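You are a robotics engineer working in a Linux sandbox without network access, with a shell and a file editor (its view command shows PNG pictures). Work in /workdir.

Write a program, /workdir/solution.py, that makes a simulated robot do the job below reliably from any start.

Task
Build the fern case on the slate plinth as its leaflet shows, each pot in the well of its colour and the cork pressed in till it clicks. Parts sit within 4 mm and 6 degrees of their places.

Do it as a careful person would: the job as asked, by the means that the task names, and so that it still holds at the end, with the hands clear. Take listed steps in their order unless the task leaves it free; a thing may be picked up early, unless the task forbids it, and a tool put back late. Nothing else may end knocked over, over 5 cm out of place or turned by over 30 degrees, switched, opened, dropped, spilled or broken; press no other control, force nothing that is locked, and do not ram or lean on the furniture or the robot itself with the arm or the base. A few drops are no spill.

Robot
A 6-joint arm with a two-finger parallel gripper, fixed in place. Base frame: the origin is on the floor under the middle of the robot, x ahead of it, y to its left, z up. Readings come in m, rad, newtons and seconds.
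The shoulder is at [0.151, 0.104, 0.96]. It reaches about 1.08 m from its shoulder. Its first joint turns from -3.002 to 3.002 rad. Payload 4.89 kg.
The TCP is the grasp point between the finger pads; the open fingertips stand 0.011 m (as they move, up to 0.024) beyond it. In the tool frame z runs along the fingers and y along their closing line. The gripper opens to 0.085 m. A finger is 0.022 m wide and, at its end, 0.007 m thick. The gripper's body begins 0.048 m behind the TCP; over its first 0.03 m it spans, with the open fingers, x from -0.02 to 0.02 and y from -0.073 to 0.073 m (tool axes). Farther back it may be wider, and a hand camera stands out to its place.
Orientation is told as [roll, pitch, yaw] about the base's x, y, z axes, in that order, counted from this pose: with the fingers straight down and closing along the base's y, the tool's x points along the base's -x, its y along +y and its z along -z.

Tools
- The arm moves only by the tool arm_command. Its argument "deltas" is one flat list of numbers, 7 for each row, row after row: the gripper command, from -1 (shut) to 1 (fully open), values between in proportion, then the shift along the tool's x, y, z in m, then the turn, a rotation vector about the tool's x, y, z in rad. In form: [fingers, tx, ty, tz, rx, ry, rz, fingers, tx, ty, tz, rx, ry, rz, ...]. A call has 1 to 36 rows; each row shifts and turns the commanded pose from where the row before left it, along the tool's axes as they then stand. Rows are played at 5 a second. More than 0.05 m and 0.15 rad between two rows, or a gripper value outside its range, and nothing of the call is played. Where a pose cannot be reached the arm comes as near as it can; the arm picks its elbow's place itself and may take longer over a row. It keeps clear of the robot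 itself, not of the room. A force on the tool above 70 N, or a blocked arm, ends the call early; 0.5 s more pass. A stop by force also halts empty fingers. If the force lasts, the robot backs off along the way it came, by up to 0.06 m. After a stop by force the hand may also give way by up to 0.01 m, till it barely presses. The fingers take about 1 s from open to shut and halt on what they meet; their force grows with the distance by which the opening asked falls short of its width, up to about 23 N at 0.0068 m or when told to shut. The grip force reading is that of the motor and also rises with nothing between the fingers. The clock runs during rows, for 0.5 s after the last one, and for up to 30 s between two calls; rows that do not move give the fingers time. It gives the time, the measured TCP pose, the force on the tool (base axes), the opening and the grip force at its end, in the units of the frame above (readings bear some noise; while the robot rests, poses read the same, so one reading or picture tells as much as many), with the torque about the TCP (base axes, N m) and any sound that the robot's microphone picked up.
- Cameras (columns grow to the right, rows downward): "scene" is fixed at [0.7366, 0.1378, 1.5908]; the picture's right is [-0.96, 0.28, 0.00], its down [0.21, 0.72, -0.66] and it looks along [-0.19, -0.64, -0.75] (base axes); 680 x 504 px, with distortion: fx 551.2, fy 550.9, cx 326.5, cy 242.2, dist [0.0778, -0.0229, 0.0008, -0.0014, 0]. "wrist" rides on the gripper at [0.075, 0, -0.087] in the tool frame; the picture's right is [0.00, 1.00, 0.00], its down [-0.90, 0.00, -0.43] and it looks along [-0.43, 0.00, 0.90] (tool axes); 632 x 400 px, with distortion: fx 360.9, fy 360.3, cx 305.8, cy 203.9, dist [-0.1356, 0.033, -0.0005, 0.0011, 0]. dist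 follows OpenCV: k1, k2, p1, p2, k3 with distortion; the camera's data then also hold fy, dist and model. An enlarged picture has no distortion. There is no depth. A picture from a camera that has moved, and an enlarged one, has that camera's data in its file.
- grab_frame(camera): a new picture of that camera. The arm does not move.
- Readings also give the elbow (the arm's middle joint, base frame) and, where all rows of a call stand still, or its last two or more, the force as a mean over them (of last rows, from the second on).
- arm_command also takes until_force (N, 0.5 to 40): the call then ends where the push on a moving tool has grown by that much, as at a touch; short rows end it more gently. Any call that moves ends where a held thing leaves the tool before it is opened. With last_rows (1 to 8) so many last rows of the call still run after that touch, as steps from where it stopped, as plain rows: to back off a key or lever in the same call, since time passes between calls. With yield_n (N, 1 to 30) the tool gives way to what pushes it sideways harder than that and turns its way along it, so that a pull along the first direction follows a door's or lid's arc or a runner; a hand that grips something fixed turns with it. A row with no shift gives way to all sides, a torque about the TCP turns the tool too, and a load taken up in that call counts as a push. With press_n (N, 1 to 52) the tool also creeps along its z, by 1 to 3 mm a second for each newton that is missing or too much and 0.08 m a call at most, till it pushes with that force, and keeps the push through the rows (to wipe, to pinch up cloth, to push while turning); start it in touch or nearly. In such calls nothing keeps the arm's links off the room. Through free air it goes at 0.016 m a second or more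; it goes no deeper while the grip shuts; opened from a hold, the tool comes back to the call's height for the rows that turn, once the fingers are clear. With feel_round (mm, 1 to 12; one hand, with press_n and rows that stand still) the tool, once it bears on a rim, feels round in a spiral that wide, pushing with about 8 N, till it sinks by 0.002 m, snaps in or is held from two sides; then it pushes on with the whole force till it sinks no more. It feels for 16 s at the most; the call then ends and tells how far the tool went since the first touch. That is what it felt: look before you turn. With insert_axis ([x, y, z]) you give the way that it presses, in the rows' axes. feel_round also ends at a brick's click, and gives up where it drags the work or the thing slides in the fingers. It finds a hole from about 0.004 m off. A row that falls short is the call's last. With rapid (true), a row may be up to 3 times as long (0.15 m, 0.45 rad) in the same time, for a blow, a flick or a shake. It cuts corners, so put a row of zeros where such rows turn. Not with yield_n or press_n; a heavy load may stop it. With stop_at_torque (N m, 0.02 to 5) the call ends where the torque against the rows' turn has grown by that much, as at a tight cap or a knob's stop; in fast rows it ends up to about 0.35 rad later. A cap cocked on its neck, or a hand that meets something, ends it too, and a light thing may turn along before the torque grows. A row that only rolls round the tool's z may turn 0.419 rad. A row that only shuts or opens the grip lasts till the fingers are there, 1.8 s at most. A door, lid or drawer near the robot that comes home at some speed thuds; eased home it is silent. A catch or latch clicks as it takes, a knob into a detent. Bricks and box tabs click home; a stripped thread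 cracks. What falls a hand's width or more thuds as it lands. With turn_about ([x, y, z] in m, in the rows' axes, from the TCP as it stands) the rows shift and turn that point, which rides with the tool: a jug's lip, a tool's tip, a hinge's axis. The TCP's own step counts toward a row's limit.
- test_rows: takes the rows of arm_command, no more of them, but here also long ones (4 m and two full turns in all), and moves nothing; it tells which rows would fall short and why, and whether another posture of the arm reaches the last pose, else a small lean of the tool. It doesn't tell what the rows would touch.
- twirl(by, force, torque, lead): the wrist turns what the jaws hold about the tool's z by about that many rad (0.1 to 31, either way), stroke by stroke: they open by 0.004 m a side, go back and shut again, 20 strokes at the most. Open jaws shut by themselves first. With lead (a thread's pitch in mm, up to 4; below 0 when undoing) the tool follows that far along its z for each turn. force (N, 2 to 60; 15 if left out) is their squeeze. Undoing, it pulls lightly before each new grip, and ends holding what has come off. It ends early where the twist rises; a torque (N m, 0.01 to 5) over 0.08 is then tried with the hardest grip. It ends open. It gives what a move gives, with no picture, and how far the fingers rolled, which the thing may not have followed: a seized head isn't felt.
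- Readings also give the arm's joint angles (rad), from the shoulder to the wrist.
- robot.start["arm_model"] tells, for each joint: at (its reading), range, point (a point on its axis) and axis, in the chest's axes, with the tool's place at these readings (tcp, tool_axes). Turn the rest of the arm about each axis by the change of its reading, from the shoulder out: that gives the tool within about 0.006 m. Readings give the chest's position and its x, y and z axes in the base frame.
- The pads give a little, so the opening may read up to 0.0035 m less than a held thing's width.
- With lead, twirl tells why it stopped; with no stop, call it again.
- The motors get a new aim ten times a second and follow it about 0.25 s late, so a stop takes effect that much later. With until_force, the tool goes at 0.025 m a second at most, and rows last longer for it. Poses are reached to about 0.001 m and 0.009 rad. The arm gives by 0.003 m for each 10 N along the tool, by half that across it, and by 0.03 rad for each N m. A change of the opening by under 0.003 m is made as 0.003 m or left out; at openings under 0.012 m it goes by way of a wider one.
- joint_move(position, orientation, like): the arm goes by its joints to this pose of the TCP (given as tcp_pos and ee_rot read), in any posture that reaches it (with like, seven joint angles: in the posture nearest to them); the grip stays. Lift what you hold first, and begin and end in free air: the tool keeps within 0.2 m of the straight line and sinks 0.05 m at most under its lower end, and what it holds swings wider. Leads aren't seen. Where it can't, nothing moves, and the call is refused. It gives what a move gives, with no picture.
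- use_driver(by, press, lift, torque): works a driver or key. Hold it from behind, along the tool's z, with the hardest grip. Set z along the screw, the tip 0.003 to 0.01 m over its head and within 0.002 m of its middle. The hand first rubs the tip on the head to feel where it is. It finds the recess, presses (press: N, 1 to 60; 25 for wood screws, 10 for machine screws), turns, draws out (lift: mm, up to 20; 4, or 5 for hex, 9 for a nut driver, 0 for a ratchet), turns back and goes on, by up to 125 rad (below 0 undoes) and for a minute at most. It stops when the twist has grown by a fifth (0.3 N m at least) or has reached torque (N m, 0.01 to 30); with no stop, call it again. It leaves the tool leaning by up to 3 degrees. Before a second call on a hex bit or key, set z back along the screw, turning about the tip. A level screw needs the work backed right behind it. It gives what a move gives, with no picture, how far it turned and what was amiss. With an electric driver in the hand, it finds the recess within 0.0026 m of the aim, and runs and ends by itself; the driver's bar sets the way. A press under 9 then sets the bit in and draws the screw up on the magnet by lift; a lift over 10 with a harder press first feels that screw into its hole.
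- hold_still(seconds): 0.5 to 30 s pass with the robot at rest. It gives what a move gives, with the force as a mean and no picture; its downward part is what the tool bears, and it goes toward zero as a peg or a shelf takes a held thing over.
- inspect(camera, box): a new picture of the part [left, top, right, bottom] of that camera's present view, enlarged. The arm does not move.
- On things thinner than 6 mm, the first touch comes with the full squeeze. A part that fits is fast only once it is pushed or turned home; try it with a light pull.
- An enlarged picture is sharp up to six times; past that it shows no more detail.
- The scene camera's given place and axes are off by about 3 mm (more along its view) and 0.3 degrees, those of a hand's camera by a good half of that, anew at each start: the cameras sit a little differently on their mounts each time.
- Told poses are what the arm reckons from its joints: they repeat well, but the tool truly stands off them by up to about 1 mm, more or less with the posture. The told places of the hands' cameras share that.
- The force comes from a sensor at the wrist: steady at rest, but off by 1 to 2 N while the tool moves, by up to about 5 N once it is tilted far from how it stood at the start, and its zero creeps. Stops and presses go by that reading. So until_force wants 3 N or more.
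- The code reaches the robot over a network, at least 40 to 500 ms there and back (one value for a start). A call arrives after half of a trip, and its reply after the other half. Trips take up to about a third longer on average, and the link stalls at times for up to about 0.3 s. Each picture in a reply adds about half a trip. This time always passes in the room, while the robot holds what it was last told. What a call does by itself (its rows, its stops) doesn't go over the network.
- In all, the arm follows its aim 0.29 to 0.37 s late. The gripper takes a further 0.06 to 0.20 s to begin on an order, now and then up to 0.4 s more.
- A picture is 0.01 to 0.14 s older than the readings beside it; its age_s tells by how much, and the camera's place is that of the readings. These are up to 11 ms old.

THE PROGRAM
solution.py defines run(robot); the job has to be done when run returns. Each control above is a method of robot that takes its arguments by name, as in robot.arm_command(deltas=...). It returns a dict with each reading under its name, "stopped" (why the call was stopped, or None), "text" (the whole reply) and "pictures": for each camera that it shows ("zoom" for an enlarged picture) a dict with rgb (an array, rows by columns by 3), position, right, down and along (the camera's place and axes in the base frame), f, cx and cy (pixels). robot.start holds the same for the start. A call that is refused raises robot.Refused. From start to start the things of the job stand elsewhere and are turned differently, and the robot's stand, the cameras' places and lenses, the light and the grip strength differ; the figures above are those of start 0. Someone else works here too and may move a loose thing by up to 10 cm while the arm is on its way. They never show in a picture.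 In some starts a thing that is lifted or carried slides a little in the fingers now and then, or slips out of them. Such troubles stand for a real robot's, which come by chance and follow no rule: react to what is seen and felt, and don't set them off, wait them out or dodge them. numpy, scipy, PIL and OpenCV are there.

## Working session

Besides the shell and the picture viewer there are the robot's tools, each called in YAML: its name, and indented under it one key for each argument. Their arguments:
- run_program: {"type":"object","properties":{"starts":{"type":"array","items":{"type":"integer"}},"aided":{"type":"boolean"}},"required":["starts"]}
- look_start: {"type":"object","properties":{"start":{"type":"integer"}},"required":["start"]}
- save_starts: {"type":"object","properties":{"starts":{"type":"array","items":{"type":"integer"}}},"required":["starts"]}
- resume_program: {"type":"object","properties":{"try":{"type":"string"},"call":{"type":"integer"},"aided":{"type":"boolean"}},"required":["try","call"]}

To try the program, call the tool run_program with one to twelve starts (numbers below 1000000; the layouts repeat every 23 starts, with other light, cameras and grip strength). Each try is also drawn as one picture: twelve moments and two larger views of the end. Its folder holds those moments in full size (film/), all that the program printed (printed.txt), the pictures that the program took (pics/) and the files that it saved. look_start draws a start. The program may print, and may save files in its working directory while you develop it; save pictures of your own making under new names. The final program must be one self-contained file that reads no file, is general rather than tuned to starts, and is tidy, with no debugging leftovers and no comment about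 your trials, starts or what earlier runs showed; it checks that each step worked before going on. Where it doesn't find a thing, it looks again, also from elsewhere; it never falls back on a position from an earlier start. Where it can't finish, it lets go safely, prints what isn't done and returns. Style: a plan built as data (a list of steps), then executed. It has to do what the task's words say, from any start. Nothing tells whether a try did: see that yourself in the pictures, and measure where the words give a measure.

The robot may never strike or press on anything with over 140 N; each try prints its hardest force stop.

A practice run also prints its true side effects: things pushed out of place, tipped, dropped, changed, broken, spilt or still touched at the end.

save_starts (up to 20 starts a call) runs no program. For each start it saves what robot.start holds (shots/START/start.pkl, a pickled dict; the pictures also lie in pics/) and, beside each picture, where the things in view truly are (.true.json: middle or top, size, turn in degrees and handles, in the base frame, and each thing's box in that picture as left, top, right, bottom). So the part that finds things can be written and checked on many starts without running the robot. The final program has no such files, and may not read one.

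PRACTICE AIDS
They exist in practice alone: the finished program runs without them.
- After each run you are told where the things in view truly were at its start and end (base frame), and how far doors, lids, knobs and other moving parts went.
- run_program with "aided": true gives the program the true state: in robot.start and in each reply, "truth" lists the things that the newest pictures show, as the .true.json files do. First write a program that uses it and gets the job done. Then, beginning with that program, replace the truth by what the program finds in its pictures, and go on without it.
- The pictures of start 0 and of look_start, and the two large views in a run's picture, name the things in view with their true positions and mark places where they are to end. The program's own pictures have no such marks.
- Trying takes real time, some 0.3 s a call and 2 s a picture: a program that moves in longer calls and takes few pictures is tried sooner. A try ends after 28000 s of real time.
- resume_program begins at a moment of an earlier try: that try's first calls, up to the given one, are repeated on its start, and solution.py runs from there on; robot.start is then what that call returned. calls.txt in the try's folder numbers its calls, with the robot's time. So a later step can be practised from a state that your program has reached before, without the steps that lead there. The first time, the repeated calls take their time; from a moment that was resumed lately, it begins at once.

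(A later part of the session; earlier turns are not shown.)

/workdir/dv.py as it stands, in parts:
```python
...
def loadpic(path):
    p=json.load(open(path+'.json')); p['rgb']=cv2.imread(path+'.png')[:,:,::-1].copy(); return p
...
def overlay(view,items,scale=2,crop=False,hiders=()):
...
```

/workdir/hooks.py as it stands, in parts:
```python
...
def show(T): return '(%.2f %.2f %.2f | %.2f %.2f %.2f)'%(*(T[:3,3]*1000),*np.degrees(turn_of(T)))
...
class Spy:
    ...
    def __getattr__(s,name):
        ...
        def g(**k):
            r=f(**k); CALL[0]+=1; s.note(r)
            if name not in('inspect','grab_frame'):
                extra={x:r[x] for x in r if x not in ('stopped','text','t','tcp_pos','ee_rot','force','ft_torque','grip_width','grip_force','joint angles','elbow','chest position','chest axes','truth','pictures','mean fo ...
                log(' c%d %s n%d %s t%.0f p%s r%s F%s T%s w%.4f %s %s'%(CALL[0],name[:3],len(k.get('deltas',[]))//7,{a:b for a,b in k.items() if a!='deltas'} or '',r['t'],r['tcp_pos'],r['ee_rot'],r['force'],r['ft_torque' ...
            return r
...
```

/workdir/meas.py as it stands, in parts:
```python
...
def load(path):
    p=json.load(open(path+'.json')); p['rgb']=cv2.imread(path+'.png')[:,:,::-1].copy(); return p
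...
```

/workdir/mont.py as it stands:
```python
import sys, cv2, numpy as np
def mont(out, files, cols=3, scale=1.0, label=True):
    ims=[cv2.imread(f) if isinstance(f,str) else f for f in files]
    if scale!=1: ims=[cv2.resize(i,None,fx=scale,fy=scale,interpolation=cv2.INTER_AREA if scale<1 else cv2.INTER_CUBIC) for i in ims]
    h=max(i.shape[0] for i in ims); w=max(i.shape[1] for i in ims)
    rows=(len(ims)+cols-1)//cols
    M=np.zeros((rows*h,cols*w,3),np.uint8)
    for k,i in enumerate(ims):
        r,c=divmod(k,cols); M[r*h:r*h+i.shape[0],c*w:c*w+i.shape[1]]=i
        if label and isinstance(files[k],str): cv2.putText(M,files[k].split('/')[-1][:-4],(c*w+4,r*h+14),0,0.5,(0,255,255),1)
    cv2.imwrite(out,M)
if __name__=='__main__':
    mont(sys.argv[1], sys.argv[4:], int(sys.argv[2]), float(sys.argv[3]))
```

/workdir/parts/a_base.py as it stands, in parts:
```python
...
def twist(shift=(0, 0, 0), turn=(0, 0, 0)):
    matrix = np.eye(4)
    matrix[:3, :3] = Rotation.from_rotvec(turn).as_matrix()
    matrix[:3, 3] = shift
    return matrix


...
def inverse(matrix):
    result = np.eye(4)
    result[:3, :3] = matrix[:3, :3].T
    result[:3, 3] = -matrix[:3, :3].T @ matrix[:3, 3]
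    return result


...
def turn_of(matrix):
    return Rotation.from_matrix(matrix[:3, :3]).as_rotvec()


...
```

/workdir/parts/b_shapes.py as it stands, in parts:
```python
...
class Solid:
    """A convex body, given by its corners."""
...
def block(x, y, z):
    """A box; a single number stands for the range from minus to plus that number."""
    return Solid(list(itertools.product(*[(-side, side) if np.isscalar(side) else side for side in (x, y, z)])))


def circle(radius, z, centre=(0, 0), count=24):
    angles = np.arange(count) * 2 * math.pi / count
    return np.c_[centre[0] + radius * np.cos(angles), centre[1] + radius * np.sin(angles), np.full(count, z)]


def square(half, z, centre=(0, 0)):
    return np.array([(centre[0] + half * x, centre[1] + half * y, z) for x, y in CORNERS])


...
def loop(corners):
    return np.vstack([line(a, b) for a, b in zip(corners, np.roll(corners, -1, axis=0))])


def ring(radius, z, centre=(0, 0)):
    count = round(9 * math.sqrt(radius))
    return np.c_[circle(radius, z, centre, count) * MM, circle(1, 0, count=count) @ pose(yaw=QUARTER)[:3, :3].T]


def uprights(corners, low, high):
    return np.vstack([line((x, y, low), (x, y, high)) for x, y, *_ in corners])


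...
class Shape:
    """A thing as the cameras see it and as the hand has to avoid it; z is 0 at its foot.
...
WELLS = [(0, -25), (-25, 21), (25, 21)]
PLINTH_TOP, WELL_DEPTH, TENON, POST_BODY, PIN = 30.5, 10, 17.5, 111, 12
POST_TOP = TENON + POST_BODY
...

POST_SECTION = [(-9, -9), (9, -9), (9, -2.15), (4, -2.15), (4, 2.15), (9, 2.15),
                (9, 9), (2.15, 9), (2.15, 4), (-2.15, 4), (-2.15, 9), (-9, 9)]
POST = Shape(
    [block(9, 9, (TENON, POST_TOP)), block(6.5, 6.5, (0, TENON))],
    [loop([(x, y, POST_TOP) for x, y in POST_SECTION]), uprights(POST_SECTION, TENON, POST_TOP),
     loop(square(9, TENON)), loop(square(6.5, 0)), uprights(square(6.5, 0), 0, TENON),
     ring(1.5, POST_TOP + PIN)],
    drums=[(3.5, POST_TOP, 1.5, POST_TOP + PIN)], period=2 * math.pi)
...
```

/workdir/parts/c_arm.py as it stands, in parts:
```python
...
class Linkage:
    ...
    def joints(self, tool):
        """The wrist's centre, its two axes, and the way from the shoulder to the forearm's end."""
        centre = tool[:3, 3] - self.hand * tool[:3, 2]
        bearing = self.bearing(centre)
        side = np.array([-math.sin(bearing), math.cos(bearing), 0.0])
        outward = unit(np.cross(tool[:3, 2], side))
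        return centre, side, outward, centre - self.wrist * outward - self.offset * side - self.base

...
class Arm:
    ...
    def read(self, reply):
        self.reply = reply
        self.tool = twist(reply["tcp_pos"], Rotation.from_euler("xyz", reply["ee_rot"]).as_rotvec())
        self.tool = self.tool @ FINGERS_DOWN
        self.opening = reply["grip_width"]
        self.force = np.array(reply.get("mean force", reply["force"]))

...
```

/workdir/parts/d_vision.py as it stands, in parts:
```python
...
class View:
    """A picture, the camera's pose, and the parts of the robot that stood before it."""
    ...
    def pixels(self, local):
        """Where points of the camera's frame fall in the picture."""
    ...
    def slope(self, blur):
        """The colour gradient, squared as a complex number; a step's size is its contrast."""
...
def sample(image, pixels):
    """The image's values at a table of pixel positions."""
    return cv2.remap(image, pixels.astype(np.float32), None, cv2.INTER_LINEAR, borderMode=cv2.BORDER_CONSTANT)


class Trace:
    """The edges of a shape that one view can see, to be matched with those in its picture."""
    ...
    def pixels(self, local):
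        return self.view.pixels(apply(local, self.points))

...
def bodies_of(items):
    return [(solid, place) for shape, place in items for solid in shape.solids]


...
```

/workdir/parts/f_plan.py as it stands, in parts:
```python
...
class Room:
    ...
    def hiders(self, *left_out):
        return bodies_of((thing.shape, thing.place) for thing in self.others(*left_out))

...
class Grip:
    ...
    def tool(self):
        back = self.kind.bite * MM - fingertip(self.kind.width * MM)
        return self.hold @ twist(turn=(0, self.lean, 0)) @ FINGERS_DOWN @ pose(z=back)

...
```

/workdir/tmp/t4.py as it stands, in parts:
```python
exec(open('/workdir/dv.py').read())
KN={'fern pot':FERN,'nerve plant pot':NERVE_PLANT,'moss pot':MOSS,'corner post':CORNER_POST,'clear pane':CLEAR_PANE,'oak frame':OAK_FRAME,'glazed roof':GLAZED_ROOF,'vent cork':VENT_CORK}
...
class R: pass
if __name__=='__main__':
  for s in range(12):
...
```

```bash
cd /workdir; sed -i "s/'elbow','chest position'/'elbow',\"joints allow a turn about the tool's z of\",'chest position'/" hooks.py; sed -i "s/{\"joints.*//" runs/008_start0/log.txt; awk '/carry_out front left post/{f=1} f' runs/008_start0/log.txt | grep -v "look_at\|^> measure_held\|measure_held POST" | cut -c1-170 | head -130
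```

```text
> carry_out front left post
> choose front left post
  = choose az 270 lean 0 off 0 cost 0.2
> pick 
 c66 arm n1  t118 p[0.6653, -0.5054, 0.8816] r[0.023, 0.011, -0.305] F[0.4, 0.2, 0.1] T[-0.02, 0.06, 0.0] w0.0297  
 c67 arm n13  t121 p[0.5763, -0.2727, 0.9418] r[-0.009, -0.002, 0.562] F[0.3, -0.4, -0.6] T[0.05, 0.05, 0.01] w0.0297  
   fit046 measure_waiting POST x1 v[68] (-0.65 -0.48 0.00 | 0.00 0.00 -0.52) sup 0.87 n 131
 c69 arm n4  t124 p[0.5775, -0.2722, 0.9201] r[0.004, -0.002, 0.551] F[0.3, 0.4, -0.3] T[-0.06, 0.04, 0.03] w0.0297  
> lower 
 c70 arm n10 {'until_force': 6.0} t126 p[0.5776, -0.2736, 0.8717] r[-0.002, 0.003, 0.542] F[0.4, 0.0, 0.0] T[0.0, 0.05, 0.01] w0.0297  
  = lower -0.6
 c71 arm n1  t128 p[0.5776, -0.2735, 0.8718] r[-0.002, 0.003, 0.542] F[0.6, 0.3, -0.3] T[-0.02, 0.09, 0.01] w0.0181  
 c72 arm n3  t130 p[0.5778, -0.2737, 0.9022] r[-0.003, 0.003, 0.542] F[0.5, 0.2, -0.8] T[-0.03, 0.05, -0.01] w0.0181  
> insert 
 c73 arm n21  t135 p[0.6827, -0.5728, 0.9176] r[0.002, 0.005, -0.312] F[0.5, -0.3, -0.8] T[0.03, 0.08, 0.0] w0.0181  
  = measure_held grip (0.62 -0.08 1.05 | 0.14 -0.27 0.09) goal (1.02 -1.76 41.97 | 0.07 -0.19 -0.15)
> line_up  
 c76 arm n5  t138 p[0.6806, -0.5724, 0.8962] r[-0.005, 0.001, -0.311] F[0.1, -0.3, -0.2] T[0.05, 0.01, 0.01] w0.0181  
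  = measure_held grip (0.68 -0.07 0.98 | 0.11 -0.30 -0.14) goal (0.27 -0.51 20.69 | -0.28 0.16 -0.30)
 c79 arm n5  t141 p[0.6805, -0.5725, 0.8961] r[-0.002, 0.011, -0.307] F[0.1, 0.0, -0.6] T[-0.01, 0.02, 0.01] w0.0181  
  = measure_held grip (0.62 -0.08 1.49 | 0.09 -0.33 -0.27) goal (0.21 0.51 20.94 | 0.21 0.04 -0.23)
 c82 arm n5  t144 p[0.6807, -0.5727, 0.8958] r[-0.002, 0.002, -0.298] F[0.7, 0.0, -0.4] T[0.01, 0.1, 0.01] w0.0181  
  = measure_held grip (0.62 -0.08 1.05 | 0.03 -0.34 -0.27) goal (0.13 -0.52 20.25 | -0.31 0.08 0.27)
 c85 arm n5  t147 p[0.6804, -0.5735, 0.8957] r[0.001, 0.01, -0.304] F[0.6, 0.3, -0.5] T[-0.05, 0.08, 0.0] w0.0181  
  = measure_held grip (0.58 -0.16 1.34 | 0.05 -0.36 -0.30) goal (-0.42 0.62 20.50 | 0.25 -0.10 -0.12)
 c88 arm n5  t150 p[0.6809, -0.5727, 0.8961] r[0.002, 0.002, -0.309] F[0.7, 0.2, -0.6] T[-0.01, 0.11, 0.0] w0.0181  
  = measure_held grip (0.55 -0.15 1.13 | 0.08 -0.33 -0.31) goal (0.83 -0.70 20.44 | -0.23 -0.16 -0.32)
 c91 arm n5  t153 p[0.6807, -0.5729, 0.8957] r[0.0, 0.011, -0.3] F[0.3, 0.4, -0.5] T[-0.07, 0.03, 0.01] w0.0181  
  = measure_held grip (0.67 -0.16 0.99 | 0.10 -0.35 -0.23) goal (0.24 0.46 20.29 | 0.22 -0.10 0.23)
 c94 arm n5  t156 p[0.6806, -0.5728, 0.8959] r[0.0, 0.01, -0.309] F[0.4, 0.2, -0.6] T[-0.04, 0.06, 0.02] w0.0181  
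  = measure_held grip (0.61 -0.08 1.41 | -0.03 -0.33 -0.28) goal (-0.04 0.56 20.70 | 0.18 0.09 -0.33)
  = line_up [ 0.08  0.45 20.73]
> lower 
 c97 arm n6 {'until_force': 6.0} t160 p[0.6808, -0.5726, 0.8771] r[-0.002, 0.0, -0.3] F[0.9, 0.0, 0.5] T[-0.02, 0.12, 0.01] w0.0181 stopped in row 6: the force on the too
  = lower 4.7
> release
 c98 arm n1  t161 p[0.6808, -0.5726, 0.877] r[-0.002, 0.0, -0.3] F[0.6, 0.0, 0.0] T[0.0, 0.09, 0.01] w0.0305  
 c99 arm n5  t163 p[0.6809, -0.5726, 0.9469] r[-0.002, 0.0, -0.3] F[0.5, 0.3, -1.0] T[-0.03, 0.06, -0.01] w0.0305  
> measure_seated  
   fit081 measure_seated POST x1 v[100, 101] (0.32 0.22 -1.01 | 0.34 -0.11 0.13) sup 0.81 n 297
  = measure_seated (0.17 -0.34 0.72 | 0.00 0.04 0.34) 0.8 mm 0.3 deg
> carry_out front right post
> choose front right post
  = choose az 180 lean 0 off 0 cost 0.1
> pick 
 c102 arm n1  t166 p[0.6809, -0.5727, 0.9468] r[-0.002, 0.0, -0.3] F[0.1, 0.0, -0.8] T[-0.01, -0.01, -0.01] w0.0305  
 c103 arm n14  t170 p[0.6614, -0.2196, 0.9419] r[0.002, 0.004, 0.56] F[0.5, 0.1, -0.1] T[0.0, 0.07, 0.0] w0.0305  
   fit082 measure_waiting POST x1 v[104] (-0.52 0.90 0.00 | 0.00 0.00 -0.37) sup 0.88 n 131
 c105 arm n4  t172 p[0.6628, -0.2194, 0.9206] r[-0.004, -0.003, 0.55] F[0.9, -0.1, 0.0] T[0.01, 0.12, 0.0] w0.0305  
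> lower 
 c106 arm n10 {'until_force': 6.0} t175 p[0.6636, -0.2207, 0.8725] r[0.002, 0.003, 0.55] F[1.0, 0.3, -0.2] T[-0.05, 0.13, 0.01] w0.0305  
  = lower 0.2
 c107 arm n1  t176 p[0.6636, -0.2207, 0.8726] r[0.002, 0.003, 0.55] F[0.4, 0.3, 0.1] T[0.0, 0.08, 0.01] w0.0181  
 c108 arm n3  t178 p[0.6637, -0.2207, 0.9026] r[0.002, 0.003, 0.55] F[0.5, 0.5, -1.1] T[-0.07, 0.08, 0.0] w0.0181  
> insert 
 c109 arm n19  t182 p[0.7184, -0.4595, 0.919] r[0.005, 0.0, -0.303] F[0.6, 0.4, -1.0] T[-0.06, 0.1, 0.0] w0.0181  
  = measure_held grip (-0.12 0.02 0.91 | 0.31 -0.22 -0.12) goal (-1.51 -0.71 43.31 | -0.58 0.26 0.20)
> line_up  
 c112 arm n5  t186 p[0.7176, -0.4585, 0.8968] r[-0.005, 0.008, -0.313] F[0.4, 0.1, -0.7] T[-0.03, 0.06, 0.01] w0.0181  
  = measure_held grip (-0.11 -0.05 0.91 | 0.34 -0.27 -0.21) goal (0.66 -0.11 21.20 | -0.03 -0.16 -0.37)
 c115 arm n5  t189 p[0.7175, -0.4585, 0.8957] r[-0.005, 0.008, -0.304] F[0.7, 0.1, -0.1] T[-0.02, 0.1, 0.01] w0.0181  
  = measure_held grip (-0.22 -0.03 0.65 | 0.25 -0.33 -0.25) goal (0.70 0.38 19.62 | 0.10 -0.13 0.09)
  = line_up [ 0.4   0.07 19.65]
> lower 
 c118 arm n6 {'until_force': 6.0} t192 p[0.7172, -0.4587, 0.8777] r[-0.005, 0.0, -0.295] F[0.4, 0.1, 0.3] T[-0.01, 0.05, 0.02] w0.0181 stopped in row 6: the force on the 
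  = lower 4.6
> release
 c119 arm n1  t194 p[0.7173, -0.4586, 0.8776] r[-0.005, 0.0, -0.295] F[0.7, 0.1, -0.2] T[-0.01, 0.1, 0.02] w0.0305  
 c120 arm n5  t196 p[0.7171, -0.4584, 0.9478] r[-0.005, -0.002, -0.295] F[0.2, -0.1, -0.6] T[0.01, 0.02, 0.02] w0.0305  
> measure_seated  
   fit097 measure_seated POST x1 v[121, 122] (0.09 -0.22 -0.72 | -0.03 -0.33 0.17) sup 0.82 n 254
  = measure_seated (0.02 0.11 0.85 | 0.01 0.00 0.56) 0.9 mm 0.6 deg
> carry_out back right post
> choose back right post
  = choose az 90 lean 0 off 0 cost 0.0
> pick 
 c123 arm n1  t198 p[0.7171, -0.4583, 0.9477] r[-0.005, 0.0, -0.295] F[0.3, -0.2, -1.2] T[0.03, 0.04, 0.02] w0.0305  
 c124 arm n11  t201 p[0.6199, -0.2469, 0.9432] r[-0.005, 0.004, -1.014] F[0.3, 0.0, 0.1] T[0.01, 0.04, 0.01] w0.0305  
   fit098 measure_waiting POST x1 v[125] (-1.22 0.92 0.00 | 0.00 0.00 -0.01) sup 0.79 n 96
 c126 arm n4  t204 p[0.6197, -0.2484, 0.9193] r[0.0, -0.002, -1.012] F[0.3, 0.1, -0.4] T[-0.02, 0.05, -0.01] w0.0305  
> lower 
 c127 arm n10 {'until_force': 6.0} t206 p[0.6211, -0.247, 0.8725] r[0.007, 0.003, -1.012] F[0.6, 0.3, -0.3] T[-0.04, 0.09, 0.01] w0.0305  
  = lower 0.2
 c128 arm n1  t208 p[0.6209, -0.247, 0.8725] r[0.005, 0.004, -1.013] F[0.0, -0.1, -0.7] T[-0.06, 0.1, 0.02] w0.0181  
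 c129 arm n3  t209 p[0.6208, -0.2468, 0.9027] r[0.007, 0.003, -1.012] F[0.3, 0.4, -0.8] T[-0.07, 0.04, 0.0] w0.0181  
> insert 
 c130 arm n19  t214 p[0.6023, -0.4219, 0.9189] r[0.003, 0.005, -0.311] F[0.4, -0.1, -0.6] T[0.0, 0.06, 0.01] w0.0181  
  = measure_held grip (-0.34 0.01 0.59 | -0.35 -0.30 0.08) goal (-0.42 -1.26 42.92 | -0.03 -0.14 -0.19)
> line_up  
 c133 arm n5  t217 p[0.6034, -0.4223, 0.8961] r[0.003, 0.007, -0.311] F[0.5, 0.0, -0.8] T[0.01, 0.06, 0.02] w0.0181  
  = measure_held grip (-0.42 0.03 0.56 | -0.31 -0.09 0.30) goal (-0.23 0.03 20.10 | -0.23 -0.11 0.04)
 c136 arm n5  t220 p[0.603, -0.4234, 0.8968] r[0.003, -0.003, -0.311] F[0.5, 0.4, -0.8] T[-0.06, 0.08, 0.02] w0.0181  
  = measure_held grip (-1.22 0.06 1.26 | -0.38 0.23 0.30) goal (1.12 -0.65 21.54 | -0.05 -0.19 0.05)
 c139 arm n5  t224 p[0.6046, -0.4227, 0.8957] r[0.012, -0.002, -0.312] F[0.3, 0.3, 0.0] T[-0.05, 0.05, 0.0] w0.0181  
  = measure_held grip (-4.95 -0.06 5.07 | -0.78 -0.07 1.41) goal (-0.26 -2.82 23.86 | 0.20 -0.11 1.10)
 c142 arm n5  t227 p[0.6078, -0.4244, 0.8947] r[0.014, 0.005, -0.334] F[0.6, 1.5, 5.1] T[0.09, 0.09, 0.02] w0.0181  
  = measure_held grip (-0.62 0.05 0.87 | -0.06 -0.47 1.06) goal (-1.29 5.12 18.82 | 0.24 0.72 -0.44)
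 c145 arm n5  t230 p[0.6037, -0.4238, 0.8929] r[0.002, 0.004, -0.33] F[1.0, 0.7, -0.6] T[-0.11, 0.16, 0.01] w0.0181  
  = measure_held grip (-0.05 -0.03 0.11 | -0.03 0.13 0.62) goal (1.06 0.20 16.37 | -0.36 0.07 -0.71)
 c148 arm n5  t233 p[0.6033, -0.4244, 0.8937] r[0.002, 0.003, -0.321] F[0.4, 0.1, -0.6] T[0.01, 0.05, 0.01] w0.0181  
  = measure_held grip (0.03 -0.04 0.08 | -0.03 0.10 0.36) goal (1.84 0.35 16.88 | -0.29 0.03 -0.45)
 c151 arm n5  t236 p[0.604, -0.4247, 0.8936] r[0.002, -0.002, -0.313] F[-0.2, 0.4, 0.3] T[0.04, 0.12, 0.01] w0.0181  
  = measure_held grip (0.08 -0.05 0.04 | -0.01 0.24 0.21) goal (1.68 1.98 17.00 | -0.07 0.09 -0.09)
  = line_up [ 0.48  0.54 16.91]
> lower 
 c154 arm n6 {'until_force': 6.0} t239 p[0.6035, -0.4242, 0.8773] r[0.002, -0.011, -0.311] F[1.0, 1.5, -0.1] T[0.11, 0.02, 0.02] w0.0181 stopped in row 6: the force on th
  = lower 7.0
 c155 arm n4  t241 p[0.6031, -0.4255, 0.9006] r[-0.007, -0.002, -0.311] F[0.7, -0.2, -1.0] T[0.02, 0.08, -0.01] w0.0181  
  = measure_held grip (0.23 -0.14 0.24 | 0.53 1.14 -0.05) goal (0.34 -1.97 23.85 | -1.04 0.11 -0.22)
> line_up  
 c158 arm n5  t244 p[0.6033, -0.4244, 0.8939] r[-0.007, -0.019, -0.307] F[0.7, 0.1, -0.4] T[-0.01, 0.09, 0.01] w0.0181  
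  = measure_held grip (0.33 -0.18 0.09 | 0.51 1.29 -0.21) goal (-0.52 -0.16 17.08 | -0.18 0.14 -0.18)
 c161 arm n5  t247 p[0.603, -0.425, 0.894] r[-0.005, -0.019, -0.307] F[0.9, 0.7, 0.0] T[0.0, 0.13, 0.0] w0.0181  
  = measure_held grip (0.13 -0.15 0.32 | 0.50 1.26 -0.17) goal (0.20 -0.38 17.39 | -0.16 0.13 -0.13)
 c164 arm n5  t250 p[0.6032, -0.4245, 0.8938] r[-0.009, -0.021, -0.3] F[1.1, 2.3, 1.7] T[0.1, 0.0, -0.01] w0.0181  
  = measure_held grip (0.32 0.13 0.11 | 0.28 1.24 0.13) goal (0.28 0.00 17.10 | -0.05 -0.28 0.62)
 c167 arm n5  t253 p[0.6066, -0.4272, 0.893] r[0.002, -0.024, -0.318] F[0.1, 3.9, 12.2] T[0.41, 0.05, 0.01] w0.0181  
  = measure_held grip (0.63 -0.17 0.52 | 0.93 3.57 -0.15) goal (-0.69 0.04 16.64 | -2.14 1.01 -0.65)
 c170 arm n5  t257 p[0.6059, -0.4265, 0.8885] r[-0.002, -0.07, -0.305] F[2.4, 6.6, 15.5] T[0.65, -0.08, 0.01] w0.0184  
  = measure_held grip (1.18 -0.34 3.37 | 1.35 6.76 -0.19) goal (-1.54 -1.71 11.96 | -2.90 1.27 -0.03)
 c173 arm n5  t260 p[0.604, -0.4254, 0.8809] r[-0.021, -0.108, -0.304] F[1.6, 7.9, 3.1] T[0.94, 0.01, 0.02] w0.0192  
  = measure_held grip (1.15 -0.26 3.44 | 2.51 8.08 -0.45) goal (-1.63 -1.41 7.38 | -1.87 1.28 -0.20)
 c176 arm n5  t263 p[0.6044, -0.426, 0.8833] r[-0.043, -0.14, -0.297] F[1.7, 8.1, 2.5] T[0.87, -0.13, -0.02] w0.0200  
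  = measure_held grip (0.95 -0.22 3.76 | 4.05 10.31 -0.49) goal (-1.73 -1.32 10.57 | -2.24 1.56 0.10)
  = line_up [ 4.    4.76 11.02]
> lower 
 c179 arm n6 {'until_force': 6.0} t266 p[0.6054, -0.4253, 0.8735] r[-0.052, -0.18, -0.297] F[2.5, 5.2, -0.2] T[0.53, -0.07, -0.05] w0.0200 stopped in row 5: the force on 
  = lower 13.6
 c180 arm n4  t267 p[0.6035, -0.4287, 0.8908] r[-0.087, -0.18, -0.291] F[0.5, -0.2, -0.3] T[0.04, 0.05, -0.02] w0.0181  
  = measure_held grip (0.58 -0.00 4.14 | -0.46 12.99 -0.56) goal (12.36 -5.60 18.43 | -2.61 -5.46 -0.53)
```

```bash
cd /workdir; cat > fv.py <<'E'
# usage: fv.py run tag...   -> tmp/f.png ; also importable helpers
exec(open('/workdir/dv.py').read())
def readfits(run):
    out={}
    with open(glob.glob(f'/workdir/runs/{run}*/fits.pkl')[0],'rb') as f:
        while True:
            try: d=pickle.load(f); out[d['tag']]=d
            except EOFError: return out
def rebuild(run,d):
    S=lambda hs:[(Solid(c/MM),p) for c,p in hs]
    vs=[]
    for n,cam,place,hid in d['views']:
        v=View(loadpic(glob.glob(f'/workdir/runs/{run}*/pics/{n:03d}_*.png')[0][:-4]),place,S(hid)); v.cam=cam; vs.append(v)
    return [(globals()[s],p) for s,p in d['items']],vs,S(d['hiders'])
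def draw(items,v,hid,scale=1):
    return overlay(v,items,scale,False,hid)
if __name__=='__main__':
    run=sys.argv[1]; F=readfits(run); ims=[]
    for t in sys.argv[2:]:
        d=F[int(t)]; items,vs,hid=rebuild(run,d)
        for v in vs:
            its=[(s,d['motion']@p) for s,p in items]
            im=cv2.resize(v.image[:,:,::-1].astype(np.uint8),None,fx=1,fy=1)
            for s,p in its:
                tr=Trace(v,s,p,[*hid,*bodies_of((a,b) for a,b in its if b is not p)])
                if len(tr.points):
                    for u in tr.pixels(inverse(v.place)@p): cv2.circle(im,(int(round(u[0]*8)),int(round(u[1]*8))),8,(0,255,0),-1,cv2.LINE_AA,3)
            cv2.putText(im,t,(4,16),0,0.6,(0,255,255),2); ims.append(im)
    mont('/workdir/tmp/f.png',ims,min(len(ims),2 if len(ims)==4 else 3))
E
awk '/carry_out back right post/{f=1} f' runs/008_start0/log.txt | grep "fit" | head -17 | cut -c1-150; python3 fv.py 008 101 109 113
```

```text
   fit098 measure_waiting POST x1 v[125] (-1.22 0.92 0.00 | 0.00 0.00 -0.01) sup 0.79 n 96
   fit099 look_at POST x6 v[131] (-0.14 -0.04 0.00 | 0.00 0.00 -0.09) sup 0.87 n 205
   fit100 look_at POST x6 v[132] (0.03 -0.13 0.00 | 0.00 0.00 0.01) sup 0.83 n 499
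   fit101 measure_held POST x1 v[131, 132] (-0.29 0.45 0.80 | -0.07 -0.07 0.05) sup 0.79 n 119
   fit102 measure_held POST x1 v[131, 132] (0.15 0.53 0.06 | 0.09 0.05 2.03) sup 0.77 n 123
   fit103 look_at POST x6 v[134] (-0.01 -0.40 0.00 | 0.00 0.00 -0.00) sup 0.86 n 181
   fit104 look_at POST x6 v[135] (-0.01 0.26 0.00 | 0.00 0.00 0.00) sup 0.81 n 458
   fit105 measure_held POST x1 v[134, 135] (-0.08 0.03 -0.02 | 0.04 0.21 0.22) sup 0.73 n 141
   fit106 measure_held POST x1 v[134, 135] (-0.00 0.09 -0.13 | 0.07 0.17 1.07) sup 0.74 n 144
   fit107 look_at POST x6 v[137] (-0.14 0.19 0.00 | 0.00 0.00 0.05) sup 0.85 n 191
   fit108 look_at POST x6 v[138] (0.13 0.02 0.00 | 0.00 0.00 -0.06) sup 0.81 n 465
   fit109 measure_held POST x1 v[137, 138] (-0.80 0.02 0.70 | -0.07 0.32 0.00) sup 0.63 n 138
   fit110 measure_held POST x1 v[137, 138] (-0.82 0.11 0.78 | 0.08 -0.01 2.22) sup 0.65 n 144
   fit111 look_at POST x6 v[140] (0.09 0.10 0.00 | 0.00 0.00 -0.03) sup 0.85 n 187
   fit112 look_at POST x6 v[141] (-0.13 -0.28 0.00 | 0.00 0.00 -0.06) sup 0.78 n 438
   fit113 measure_held POST x1 v[140, 141] (-3.74 -0.12 3.79 | -0.40 -0.31 1.10) sup 0.56 n 152
   fit114 measure_held POST x1 v[140, 141] (2.10 -0.09 -2.82 | 0.12 1.51 -0.06) sup 0.51 n 140Traceback (most recent call last):
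  File "/workdir/fv.py", line 20, in <module>
    d=F[int(t)]; items,vs,hid=rebuild(run,d)
                              ~~~~~~~^^^^^^^
  File "/workdir/fv.py", line 13, in rebuild
    v=View(loadpic(glob.glob(f'/workdir/runs/{run}*/pics/{n:03d}_*.png')[0][:-4]),place,S(hid)); v.cam=cam; vs.append(v)
                   ~~~~~~~~~~~~~~~~~~~~~~~~~~~~~~~~~~~~~~~~~~~~~~~~~~~~~^^^
IndexError: list index out of range
```

View /workdir/tmp/f.png

```text
The path /workdir/tmp/f.png does not exist. Please provide a valid path.
```

```bash
cd /workdir; ls runs/008_start0/pics/*.png | xargs -n1 basename | tr '\n' ' '; sed -n 1,5p runs/008_start0/calls.txt | cut -c1-200; du -sh runs/008_start0; df -h /workdir | tail -1
```

```text
000_scene.png 000_wrist.png 002_zoom.png 005_zoom.png 007_zoom.png 010_zoom.png 013_zoom.png 014_zoom.png 018_zoom.png 026_zoom.png 027_zoom.png 029_zoom.png 030_zoom.png 035_zoom.png 036_zoom.png 040_zoom.png 049_zoom.png 050_zoom.png 052_zoom.png 053_zoom.png 058_zoom.png 059_zoom.png 063_zoom.png 072_zoom.png 073_zoom.png 075_zoom.png 076_zoom.png 081_zoom.png 082_zoom.png 086_zoom.png 094_zoom.png 095_zoom.png 097_zoom.png 098_zoom.png 100_zoom.png 101_zoom.png 104_zoom.png 105_zoom.png 107_zoom.png 108_zoom.png 110_zoom.png 111_zoom.png 114_zoom.png 115_zoom.png 117_zoom.png 118_zoom.png 123_zoom.png 124_zoom.png 127_zoom.png 135_zoom.png 136_zoom.png 138_zoom.png 139_zoom.png 141_zoom.png 142_zoom.png 147_zoom.png 148_zoom.png 151_zoom.png 158_zoom.png 160_zoom.png 162_zoom.png 163_zoom.png 165_zoom.png 166_zoom.png 168_zoom.png 169_zoom.png 172_zoom.png 173_zoom.png 175_zoom.png 176_zoom.png 178_zoom.png 179_zoom.png 181_zoom.png 182_zoom.png 186_zoom.png 187_zoom.png 189_zoom.png 190_zoom.png 192_zoom.png 193_zoom.png 195_zoom.png 196_zoom.png 199_zoom.png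 200_zoom.png 202_zoom.png 203_zoom.png 205_zoom.png 206_zoom.png 208_zoom.png 209_zoom.png 213_zoom.png 214_zoom.png 216_zoom.png 217_zoom.png 219_zoom.png 220_zoom.png 222_zoom.png 223_zoom.png 225_zoom.png 226_zoom.png 229_zoom.png 230_zoom.png 232_zoom.png 233_zoom.png 235_zoom.png 236_zoom.png 239_zoom.png 240_zoom.png 242_zoom.png 243_zoom.png 246_zoom.png 247_zoom.png 249_zoom.png 250_zoom.png 252_zoom.png 253_zoom.png 255_zoom.png 256_zoom.png 258_zoom.png 259_zoom.png 1 3.4 s arm_command
2 3.7 s inspect
3 8.3 s arm_command
4 8.7 s inspect
5 12.2 s arm_command
52M	runs/008_start0
/dev/vda        252G  1.8G   80G   3% /
```

```bash
cd /workdir; python3 - <<'E'
s=open('fv.py').read()
s=s.replace("""        v=View(loadpic(glob.glob(f'/workdir/runs/{run}*/pics/{n:03d}_*.png')[0][:-4]),place,S(hid))""","""        v=View(picof(run,n),place,S(hid))""")
s=s.replace("def rebuild(","""@functools.lru_cache(None)
def picmap(run):
    folder=glob.glob(f'/workdir/runs/{run}*/')[0]
    calls=[int(l.split()[0]) for l in open(folder+'calls.txt') if 'inspect' in l or 'grab_frame' in l]
    files=sorted((f for f in glob.glob(folder+'pics/*.png') if '/000_' not in f),key=lambda f:int(f.split('/')[-1].split('_')[0]))
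    return dict(zip(calls,files))
def picof(run,n): return loadpic(picmap(run)[n][:-4])
def rebuild(""")
open('fv.py','w').write(s)
E
python3 fv.py 008 101 109 113
```

```text
(no output)
```

View /workdir/tmp/f.png

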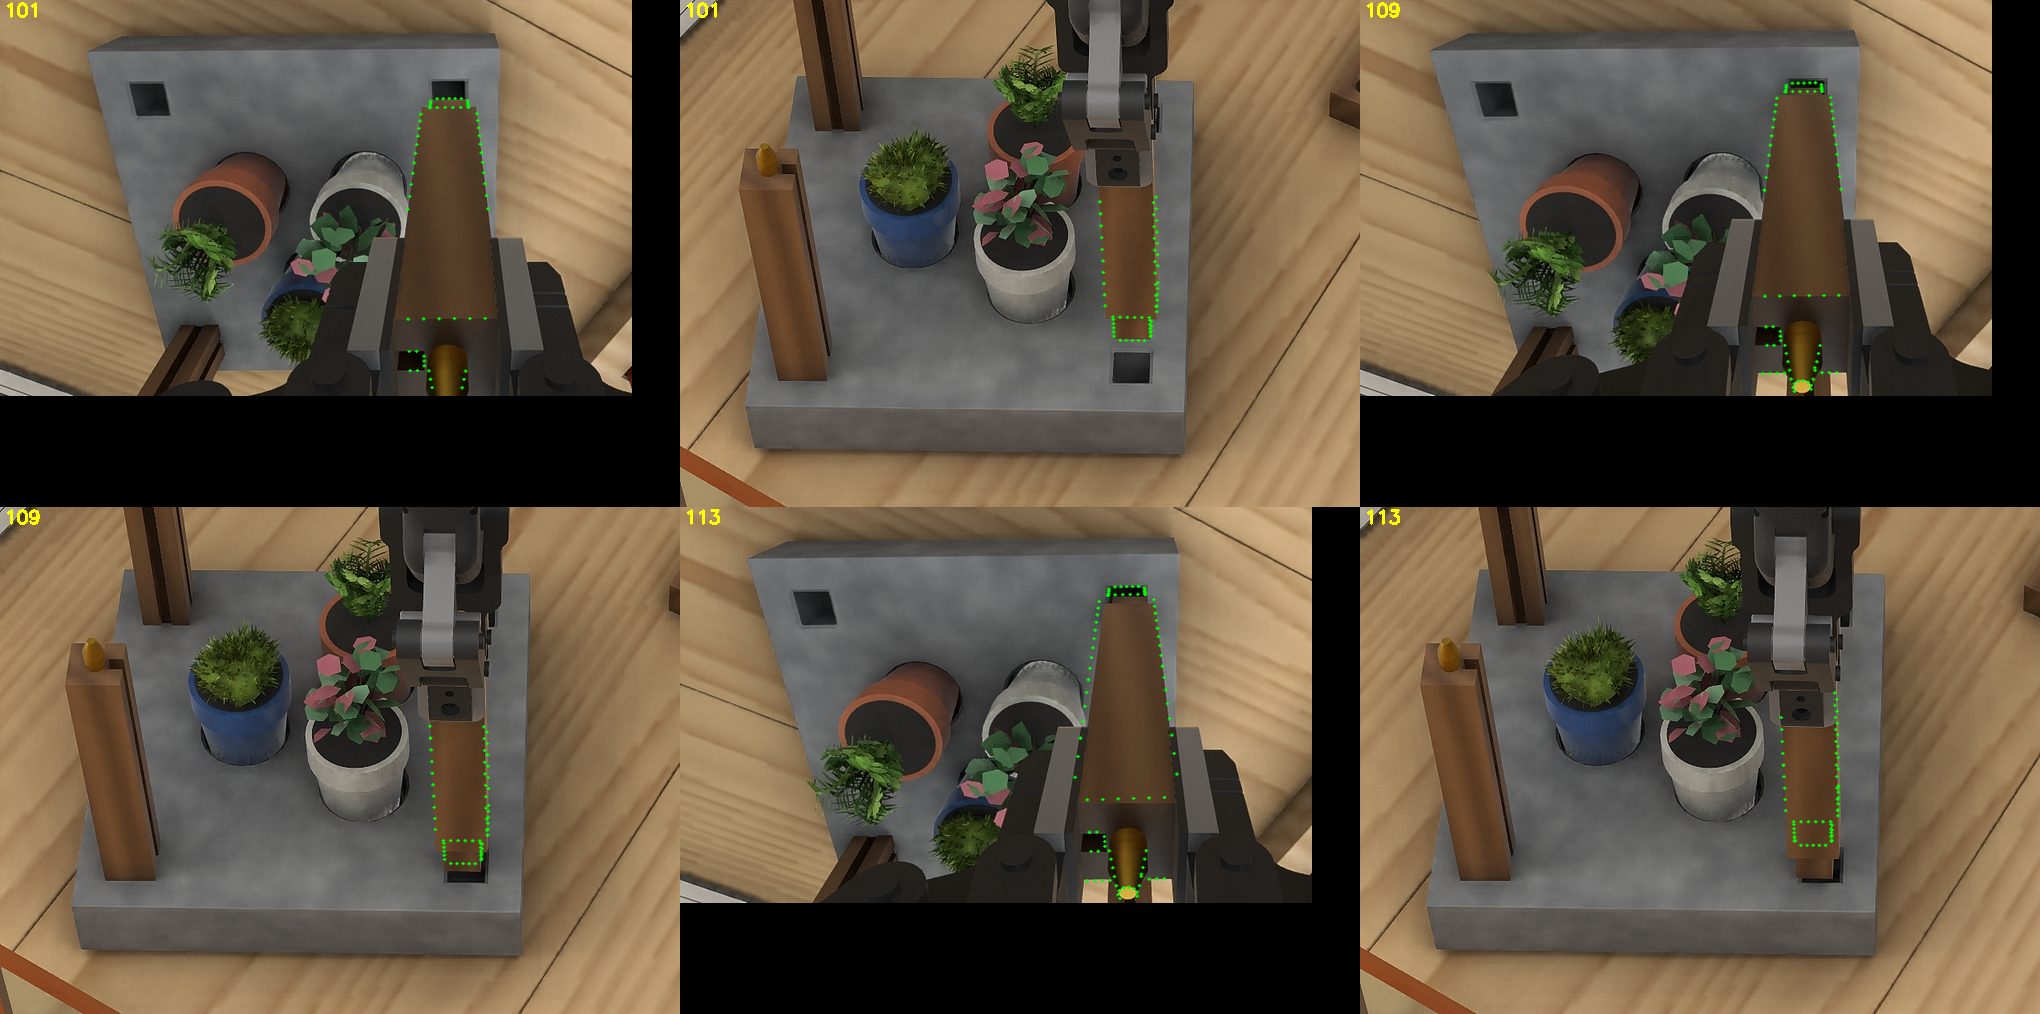

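```bash
cd /workdir; grep "measure_held POST\|measure_seated POST" runs/008_start0/log.txt | head -26 | cut -c1-60 | tr '\n' ' '; cat > tmp/t5.py <<'E'
import sys; sys.argv=['x']; __name__='m'
exec(open('/workdir/fv.py').read())
F=readfits('008')
def sub(sh,edges,solids=None):
    s2=Shape.__new__(Shape); s2.__dict__=dict(sh.__dict__); s2.fixed_edges=edges; s2.drums=()
    if solids is not None: s2.solids=solids
    return s2
def dims(name,sh,items,fn,grid):
    best=[]
    for x in itertools.product(*grid):
        s2=fn(*x); tot=0;n=0
        for v,T,hid in items:
            t=Trace(v,s2,T,hid)
            if not len(t.points): continue
            sl=sample(v.slope(1.0),t.pixels(inverse(v.place)@T)[None])[0]
            tot+=np.minimum(np.sqrt(np.maximum((sl*t.doubled).sum(1),0)),80).sum(); n+=len(t.points)
        best.append((round(float(tot)/max(n,1),1),*np.round(x,2)))
    print(name,[tuple(map(float,b)) for b in sorted(best)[::-1][:4]])
A=np.arange
top=sub(POST,[loop([(x,y,POST_TOP) for x,y in POST_SECTION]),uprights(POST_SECTION,TENON+3,POST_TOP)])
held=[];seat_=[]
for t,d in F.items():
    if d['items'][0][0]=='POST' and len(d['items'])==1 and len(d['views'])==2 and t<=105 and abs(d['spread'][0])<.003:
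        items,vs,hid=rebuild('008',d); T=d['motion']@items[0][1]
        f=fit([(top,T)],vs,(MM,MM,MM,.005,.005,.005),T@twist(POST.middle),hid); T=f.motion@T
        (seat_ if t in(81,97) else held).extend((v,T,hid) for v in vs); print(t,round(f.support,2),round(T[2,3]*1e3,2),end='; ')
print()
for nm,it in (('held-w',held[0::2]),('held-s',held[1::2]),('seat',seat_)):
    dims(nm+' shoulder',POST,it,lambda z:sub(POST,[loop(square(9,z))],[block(9,9,(z,POST_TOP))]),[A(14,20,.1)])
    dims(nm+' pin',POST,it,lambda r,z:sub(POST,[ring(r,z)],[]),[A(1.2,1.9,.1),A(138,143,.2)])
    if nm!='seat':
        dims(nm+' tenon',POST,it,lambda h,z:sub(POST,[loop(square(h,z)),uprights(square(h,0),z,16)],[block(9,9,(17,POST_TOP)),block(h,h,(z,17))]),[A(5.8,6.9,.1),A(-3,3,.25)])
    dims(nm+' half',POST,it,lambda h:sub(POST,[uprights(square(h,0),20,POST_TOP),loop(square(h,POST_TOP))],[block(h,h,(17,POST_TOP))]),[A(8.5,9.5,.05)])
    dims(nm+' groove',POST,it,lambda g,dp:sub(POST,[loop([(x,y,POST_TOP) for x,y in [(9,-g),(dp,-g),(dp,g),(9,g)]]),loop([(y,x,POST_TOP) for x,y in [(9,-g),(dp,-g),(dp,g),(9,g)]])]),[A(1.9,2.5,.05),A(3.5,4.6,.1)])
d=F[98]; print(show(F[96]['pivot']))
E
python3 tmp/t5.py
```

```text
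   fit049 measure_held POST x1 v[74, 75] (0.35 -0.20 0.57 |     fit050 measure_held POST x1 v[74, 75] (0.33 -0.24 0.60 |     fit053 measure_held POST x1 v[77, 78] (0.06 0.02 -0.08 |     fit054 measure_held POST x1 v[77, 78] (0.04 -0.01 -0.07 |    fit057 measure_held POST x1 v[80, 81] (-0.05 -0.01 0.51 |    fit058 measure_held POST x1 v[80, 81] (-0.06 -0.03 0.53 |    fit061 measure_held POST x1 v[83, 84] (-0.01 0.00 -0.44 |    fit062 measure_held POST x1 v[83, 84] (-0.01 0.01 -0.45 |    fit065 measure_held POST x1 v[86, 87] (-0.03 -0.08 0.28 |    fit066 measure_held POST x1 v[86, 87] (-0.02 -0.09 0.32 |    fit069 measure_held POST x1 v[89, 90] (-0.03 0.01 -0.20 |    fit070 measure_held POST x1 v[89, 90] (-0.03 0.01 -0.21 |    fit073 measure_held POST x1 v[92, 93] (0.12 -0.01 -0.15 |    fit074 measure_held POST x1 v[92, 93] (0.13 0.00 -0.16 |     fit077 measure_held POST x1 v[95, 96] (-0.06 0.08 0.43 |     fit078 measure_held POST x1 v[95, 96] (-0.08 0.09 0.39 |     fit081 measure_seated POST x1 v[100, 101] (0.32 0.22 -1.0    fit085 measure_held POST x1 v[110, 111] (0.32 -0.51 1.22     fit086 measure_held POST x1 v[110, 111] (0.31 -0.55 1.25     fit089 measure_held POST x1 v[113, 114] (0.01 -0.07 -0.00    fit090 measure_held POST x1 v[113, 114] (0.01 -0.08 -0.01    fit093 measure_held POST x1 v[116, 117] (-0.11 0.02 -0.25    fit094 measure_held POST x1 v[116, 117] (-0.11 0.02 -0.26    fit097 measure_seated POST x1 v[121, 122] (0.09 -0.22 -0.    fit101 measure_held POST x1 v[131, 132] (-0.29 0.45 0.80     fit102 measure_held POST x1 v[131, 132] (0.15 0.53 0.06 | 49 0.85 795.15; 53 0.88 773.86; 57 0.85 773.73; 61 0.89 773.34; 65 0.85 773.46; 69 0.87 773.57; 73 0.85 773.42; 77 0.86 773.57; 81 0.85 754.08; 85 0.88 796.39; 89 0.87 773.95; 93 0.87 772.7; 97 0.85 754.2; 101 0.91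 796.11; 105 0.88 773.5; 
held-w shoulder [(14.8, 17.0), (14.7, 17.1), (14.7, 16.9), (14.6, 17.2)]
held-w pin [(80.0, 1.6, 140.4), (80.0, 1.5, 140.6), (80.0, 1.5, 140.4), (80.0, 1.5, 140.2)]
held-w tenon [(44.6, 6.9, 2.75), (42.2, 6.9, 2.5), (42.2, 6.9, 2.25), (42.0, 6.8, 2.75)]
held-w half [(55.8, 9.0), (55.7, 8.95), (55.5, 9.05), (55.2, 8.9)]
held-w groove [(31.5, 2.25, 3.5), (30.5, 2.05, 3.5), (30.4, 2.3, 3.5), (30.4, 2.0, 3.5)]
held-s shoulder [(29.9, 19.1), (29.9, 19.0), (29.9, 18.9), (29.8, 19.2)]
held-s pin [(0.0, 1.8, 142.8), (0.0, 1.8, 142.6), (0.0, 1.8, 142.4), (0.0, 1.8, 142.2)]
held-s tenon [(45.6, 6.4, 0.5), (45.4, 6.4, 0.25), (45.2, 6.5, 0.5), (45.0, 6.5, 0.75)]
held-s half [(52.4, 9.0), (52.2, 9.05), (52.2, 8.95), (51.7, 9.1)]
held-s groove [(0.0, 2.5, 4.5), (0.0, 2.5, 4.4), (0.0, 2.5, 4.3), (0.0, 2.5, 4.2)]
seat shoulder [(44.8, 17.2), (42.4, 17.3), (41.9, 17.4), (40.9, 17.5)]
seat pin [(47.7, 1.4, 140.4), (46.7, 1.3, 140.4), (46.7, 1.2, 140.4), (46.2, 1.5, 140.4)]
seat half [(49.4, 9.0), (49.3, 9.05), (49.1, 8.95), (48.8, 9.1)]
seat groove [(54.1, 2.15, 4.2), (54.0, 2.1, 4.2), (54.0, 2.1, 4.1), (53.9, 2.15, 4.1)]
(641.8 -497.5 740.3 | yaw 72.43 tilt 0.48)
```

```bash
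cd /workdir; python3 - <<'E'
s=open('parts/b_shapes.py').read()
s=s.replace("= 30.5, 10, 17.5, 111, 12","= 30.5, 10, 17, 111.6, 12")
s=s.replace("""POST_SECTION = [(-9, -9), (9, -9), (9, -2.15), (4, -2.15), (4, 2.15), (9, 2.15),
                (9, 9), (2.15, 9), (2.15, 4), (-2.15, 4), (-2.15, 9), (-9, 9)]""","""POST_SECTION = [(-9, -9), (9, -9), (9, -2.15), (4.2, -2.15), (4.2, 2.15), (9, 2.15),
                (9, 9), (2.15, 9), (2.15, 4.2), (-2.15, 4.2), (-2.15, 9), (-9, 9)]""")
open('parts/b_shapes.py','w').write(s)
E
cat > tmp/t6.py <<'E'
import sys; sys.argv=['x']; __name__='m'
exec(open('/workdir/fv.py').read())
F=readfits('008')
ref=None
for t in (101,105,109,113,117,121,125,129):
    d=F[t]; items,vs,hid=rebuild('008',d); tool=vs[0].hiders[0][1]
    if ref is None: ref=inverse(tool)@d['motion']@items[0][1]; piv=inverse(items[0][1])@d['pivot']
    T=tool@ref; out=[]
    for sel in ([0,1],[0],[1]):
        f=fit([(POST,T)],[vs[i] for i in sel],(2*MM,.3*MM,2*MM,.003,.03,.003),T@piv,hid); e=inverse(T@piv)@f.motion@T@piv
        out.append('%s %s %.2f'%((e[:3,3]*1e3).round(1),np.degrees(turn_of(e)).round(1),f.support))
    print(t,*out,sep=' | ')
E
python3 tmp/t6.py
```

```text
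101 | [-0.1  0.1 -0. ] [-0.1 -0.1  0. ] 0.80 | [ 0.2  0.1 -0.3] [-0.1 -0.1  0. ] 0.78 | [ 0.1 -0.   0.6] [-0.   0.1  0. ] 0.79
105 | [-0.1  0.1 -0.1] [-0.   0.2  0. ] 0.73 | [ 0.3  0.1 -0.8] [-0.1  0.9  0. ] 0.74 | [-0.2  0.  -0.6] [ 0.   0.2 -0. ] 0.75
109 | [-0.9  0.1  0.5] [-0.1  0.6  0. ] 0.63 | [-0.3  0.2 -0.3] [0.  1.4 0. ] 0.72 | [-1.3  0.1 -2.2] [ 0.   0.2 -0. ] 0.72
113 | [-0.4  0.1 -0.1] [-0.   1.2  0. ] 0.51 | [ 0.3  0.1 -1.1] [-0.   1.6  0. ] 0.76 | [-5.  -0.   0.2] [ 0.   0.2 -0. ] 0.59
117 | [ 0.3  0.1 -0.5] [ 0.1  0.2 -0. ] 0.51 | [ 0.5  0.1 -0.8] [ 0.1  0.4 -0. ] 0.75 | [ 1.9 -0.   1.2] [-0.  -2.7  0. ] 0.32
121 | [ 0.5  0.1 -0.8] [ 0.1  0.4 -0. ] 0.50 | [ 0.5  0.1 -0.8] [ 0.1  0.4 -0. ] 0.71 | [-2.6  0.  -1.3] [0.  4.2 0. ] 0.09
125 | [ 0.3  0.1 -0.5] [ 0.1  0.3 -0. ] 0.50 | [ 0.3  0.1 -0.6] [ 0.1  0.3 -0. ] 0.72 | [-3.2 -0.  -0.3] [-0.   3.9  0. ] 0.11
129 | [ 0.3  0.1 -0.4] [ 0.2  0.4 -0. ] 0.76 | [ 0.4  0.1 -0.6] [ 0.2  0.4 -0. ] 0.74 | [ 0.3  0.  -0.8] [0.  0.4 0. ] 0.79
```

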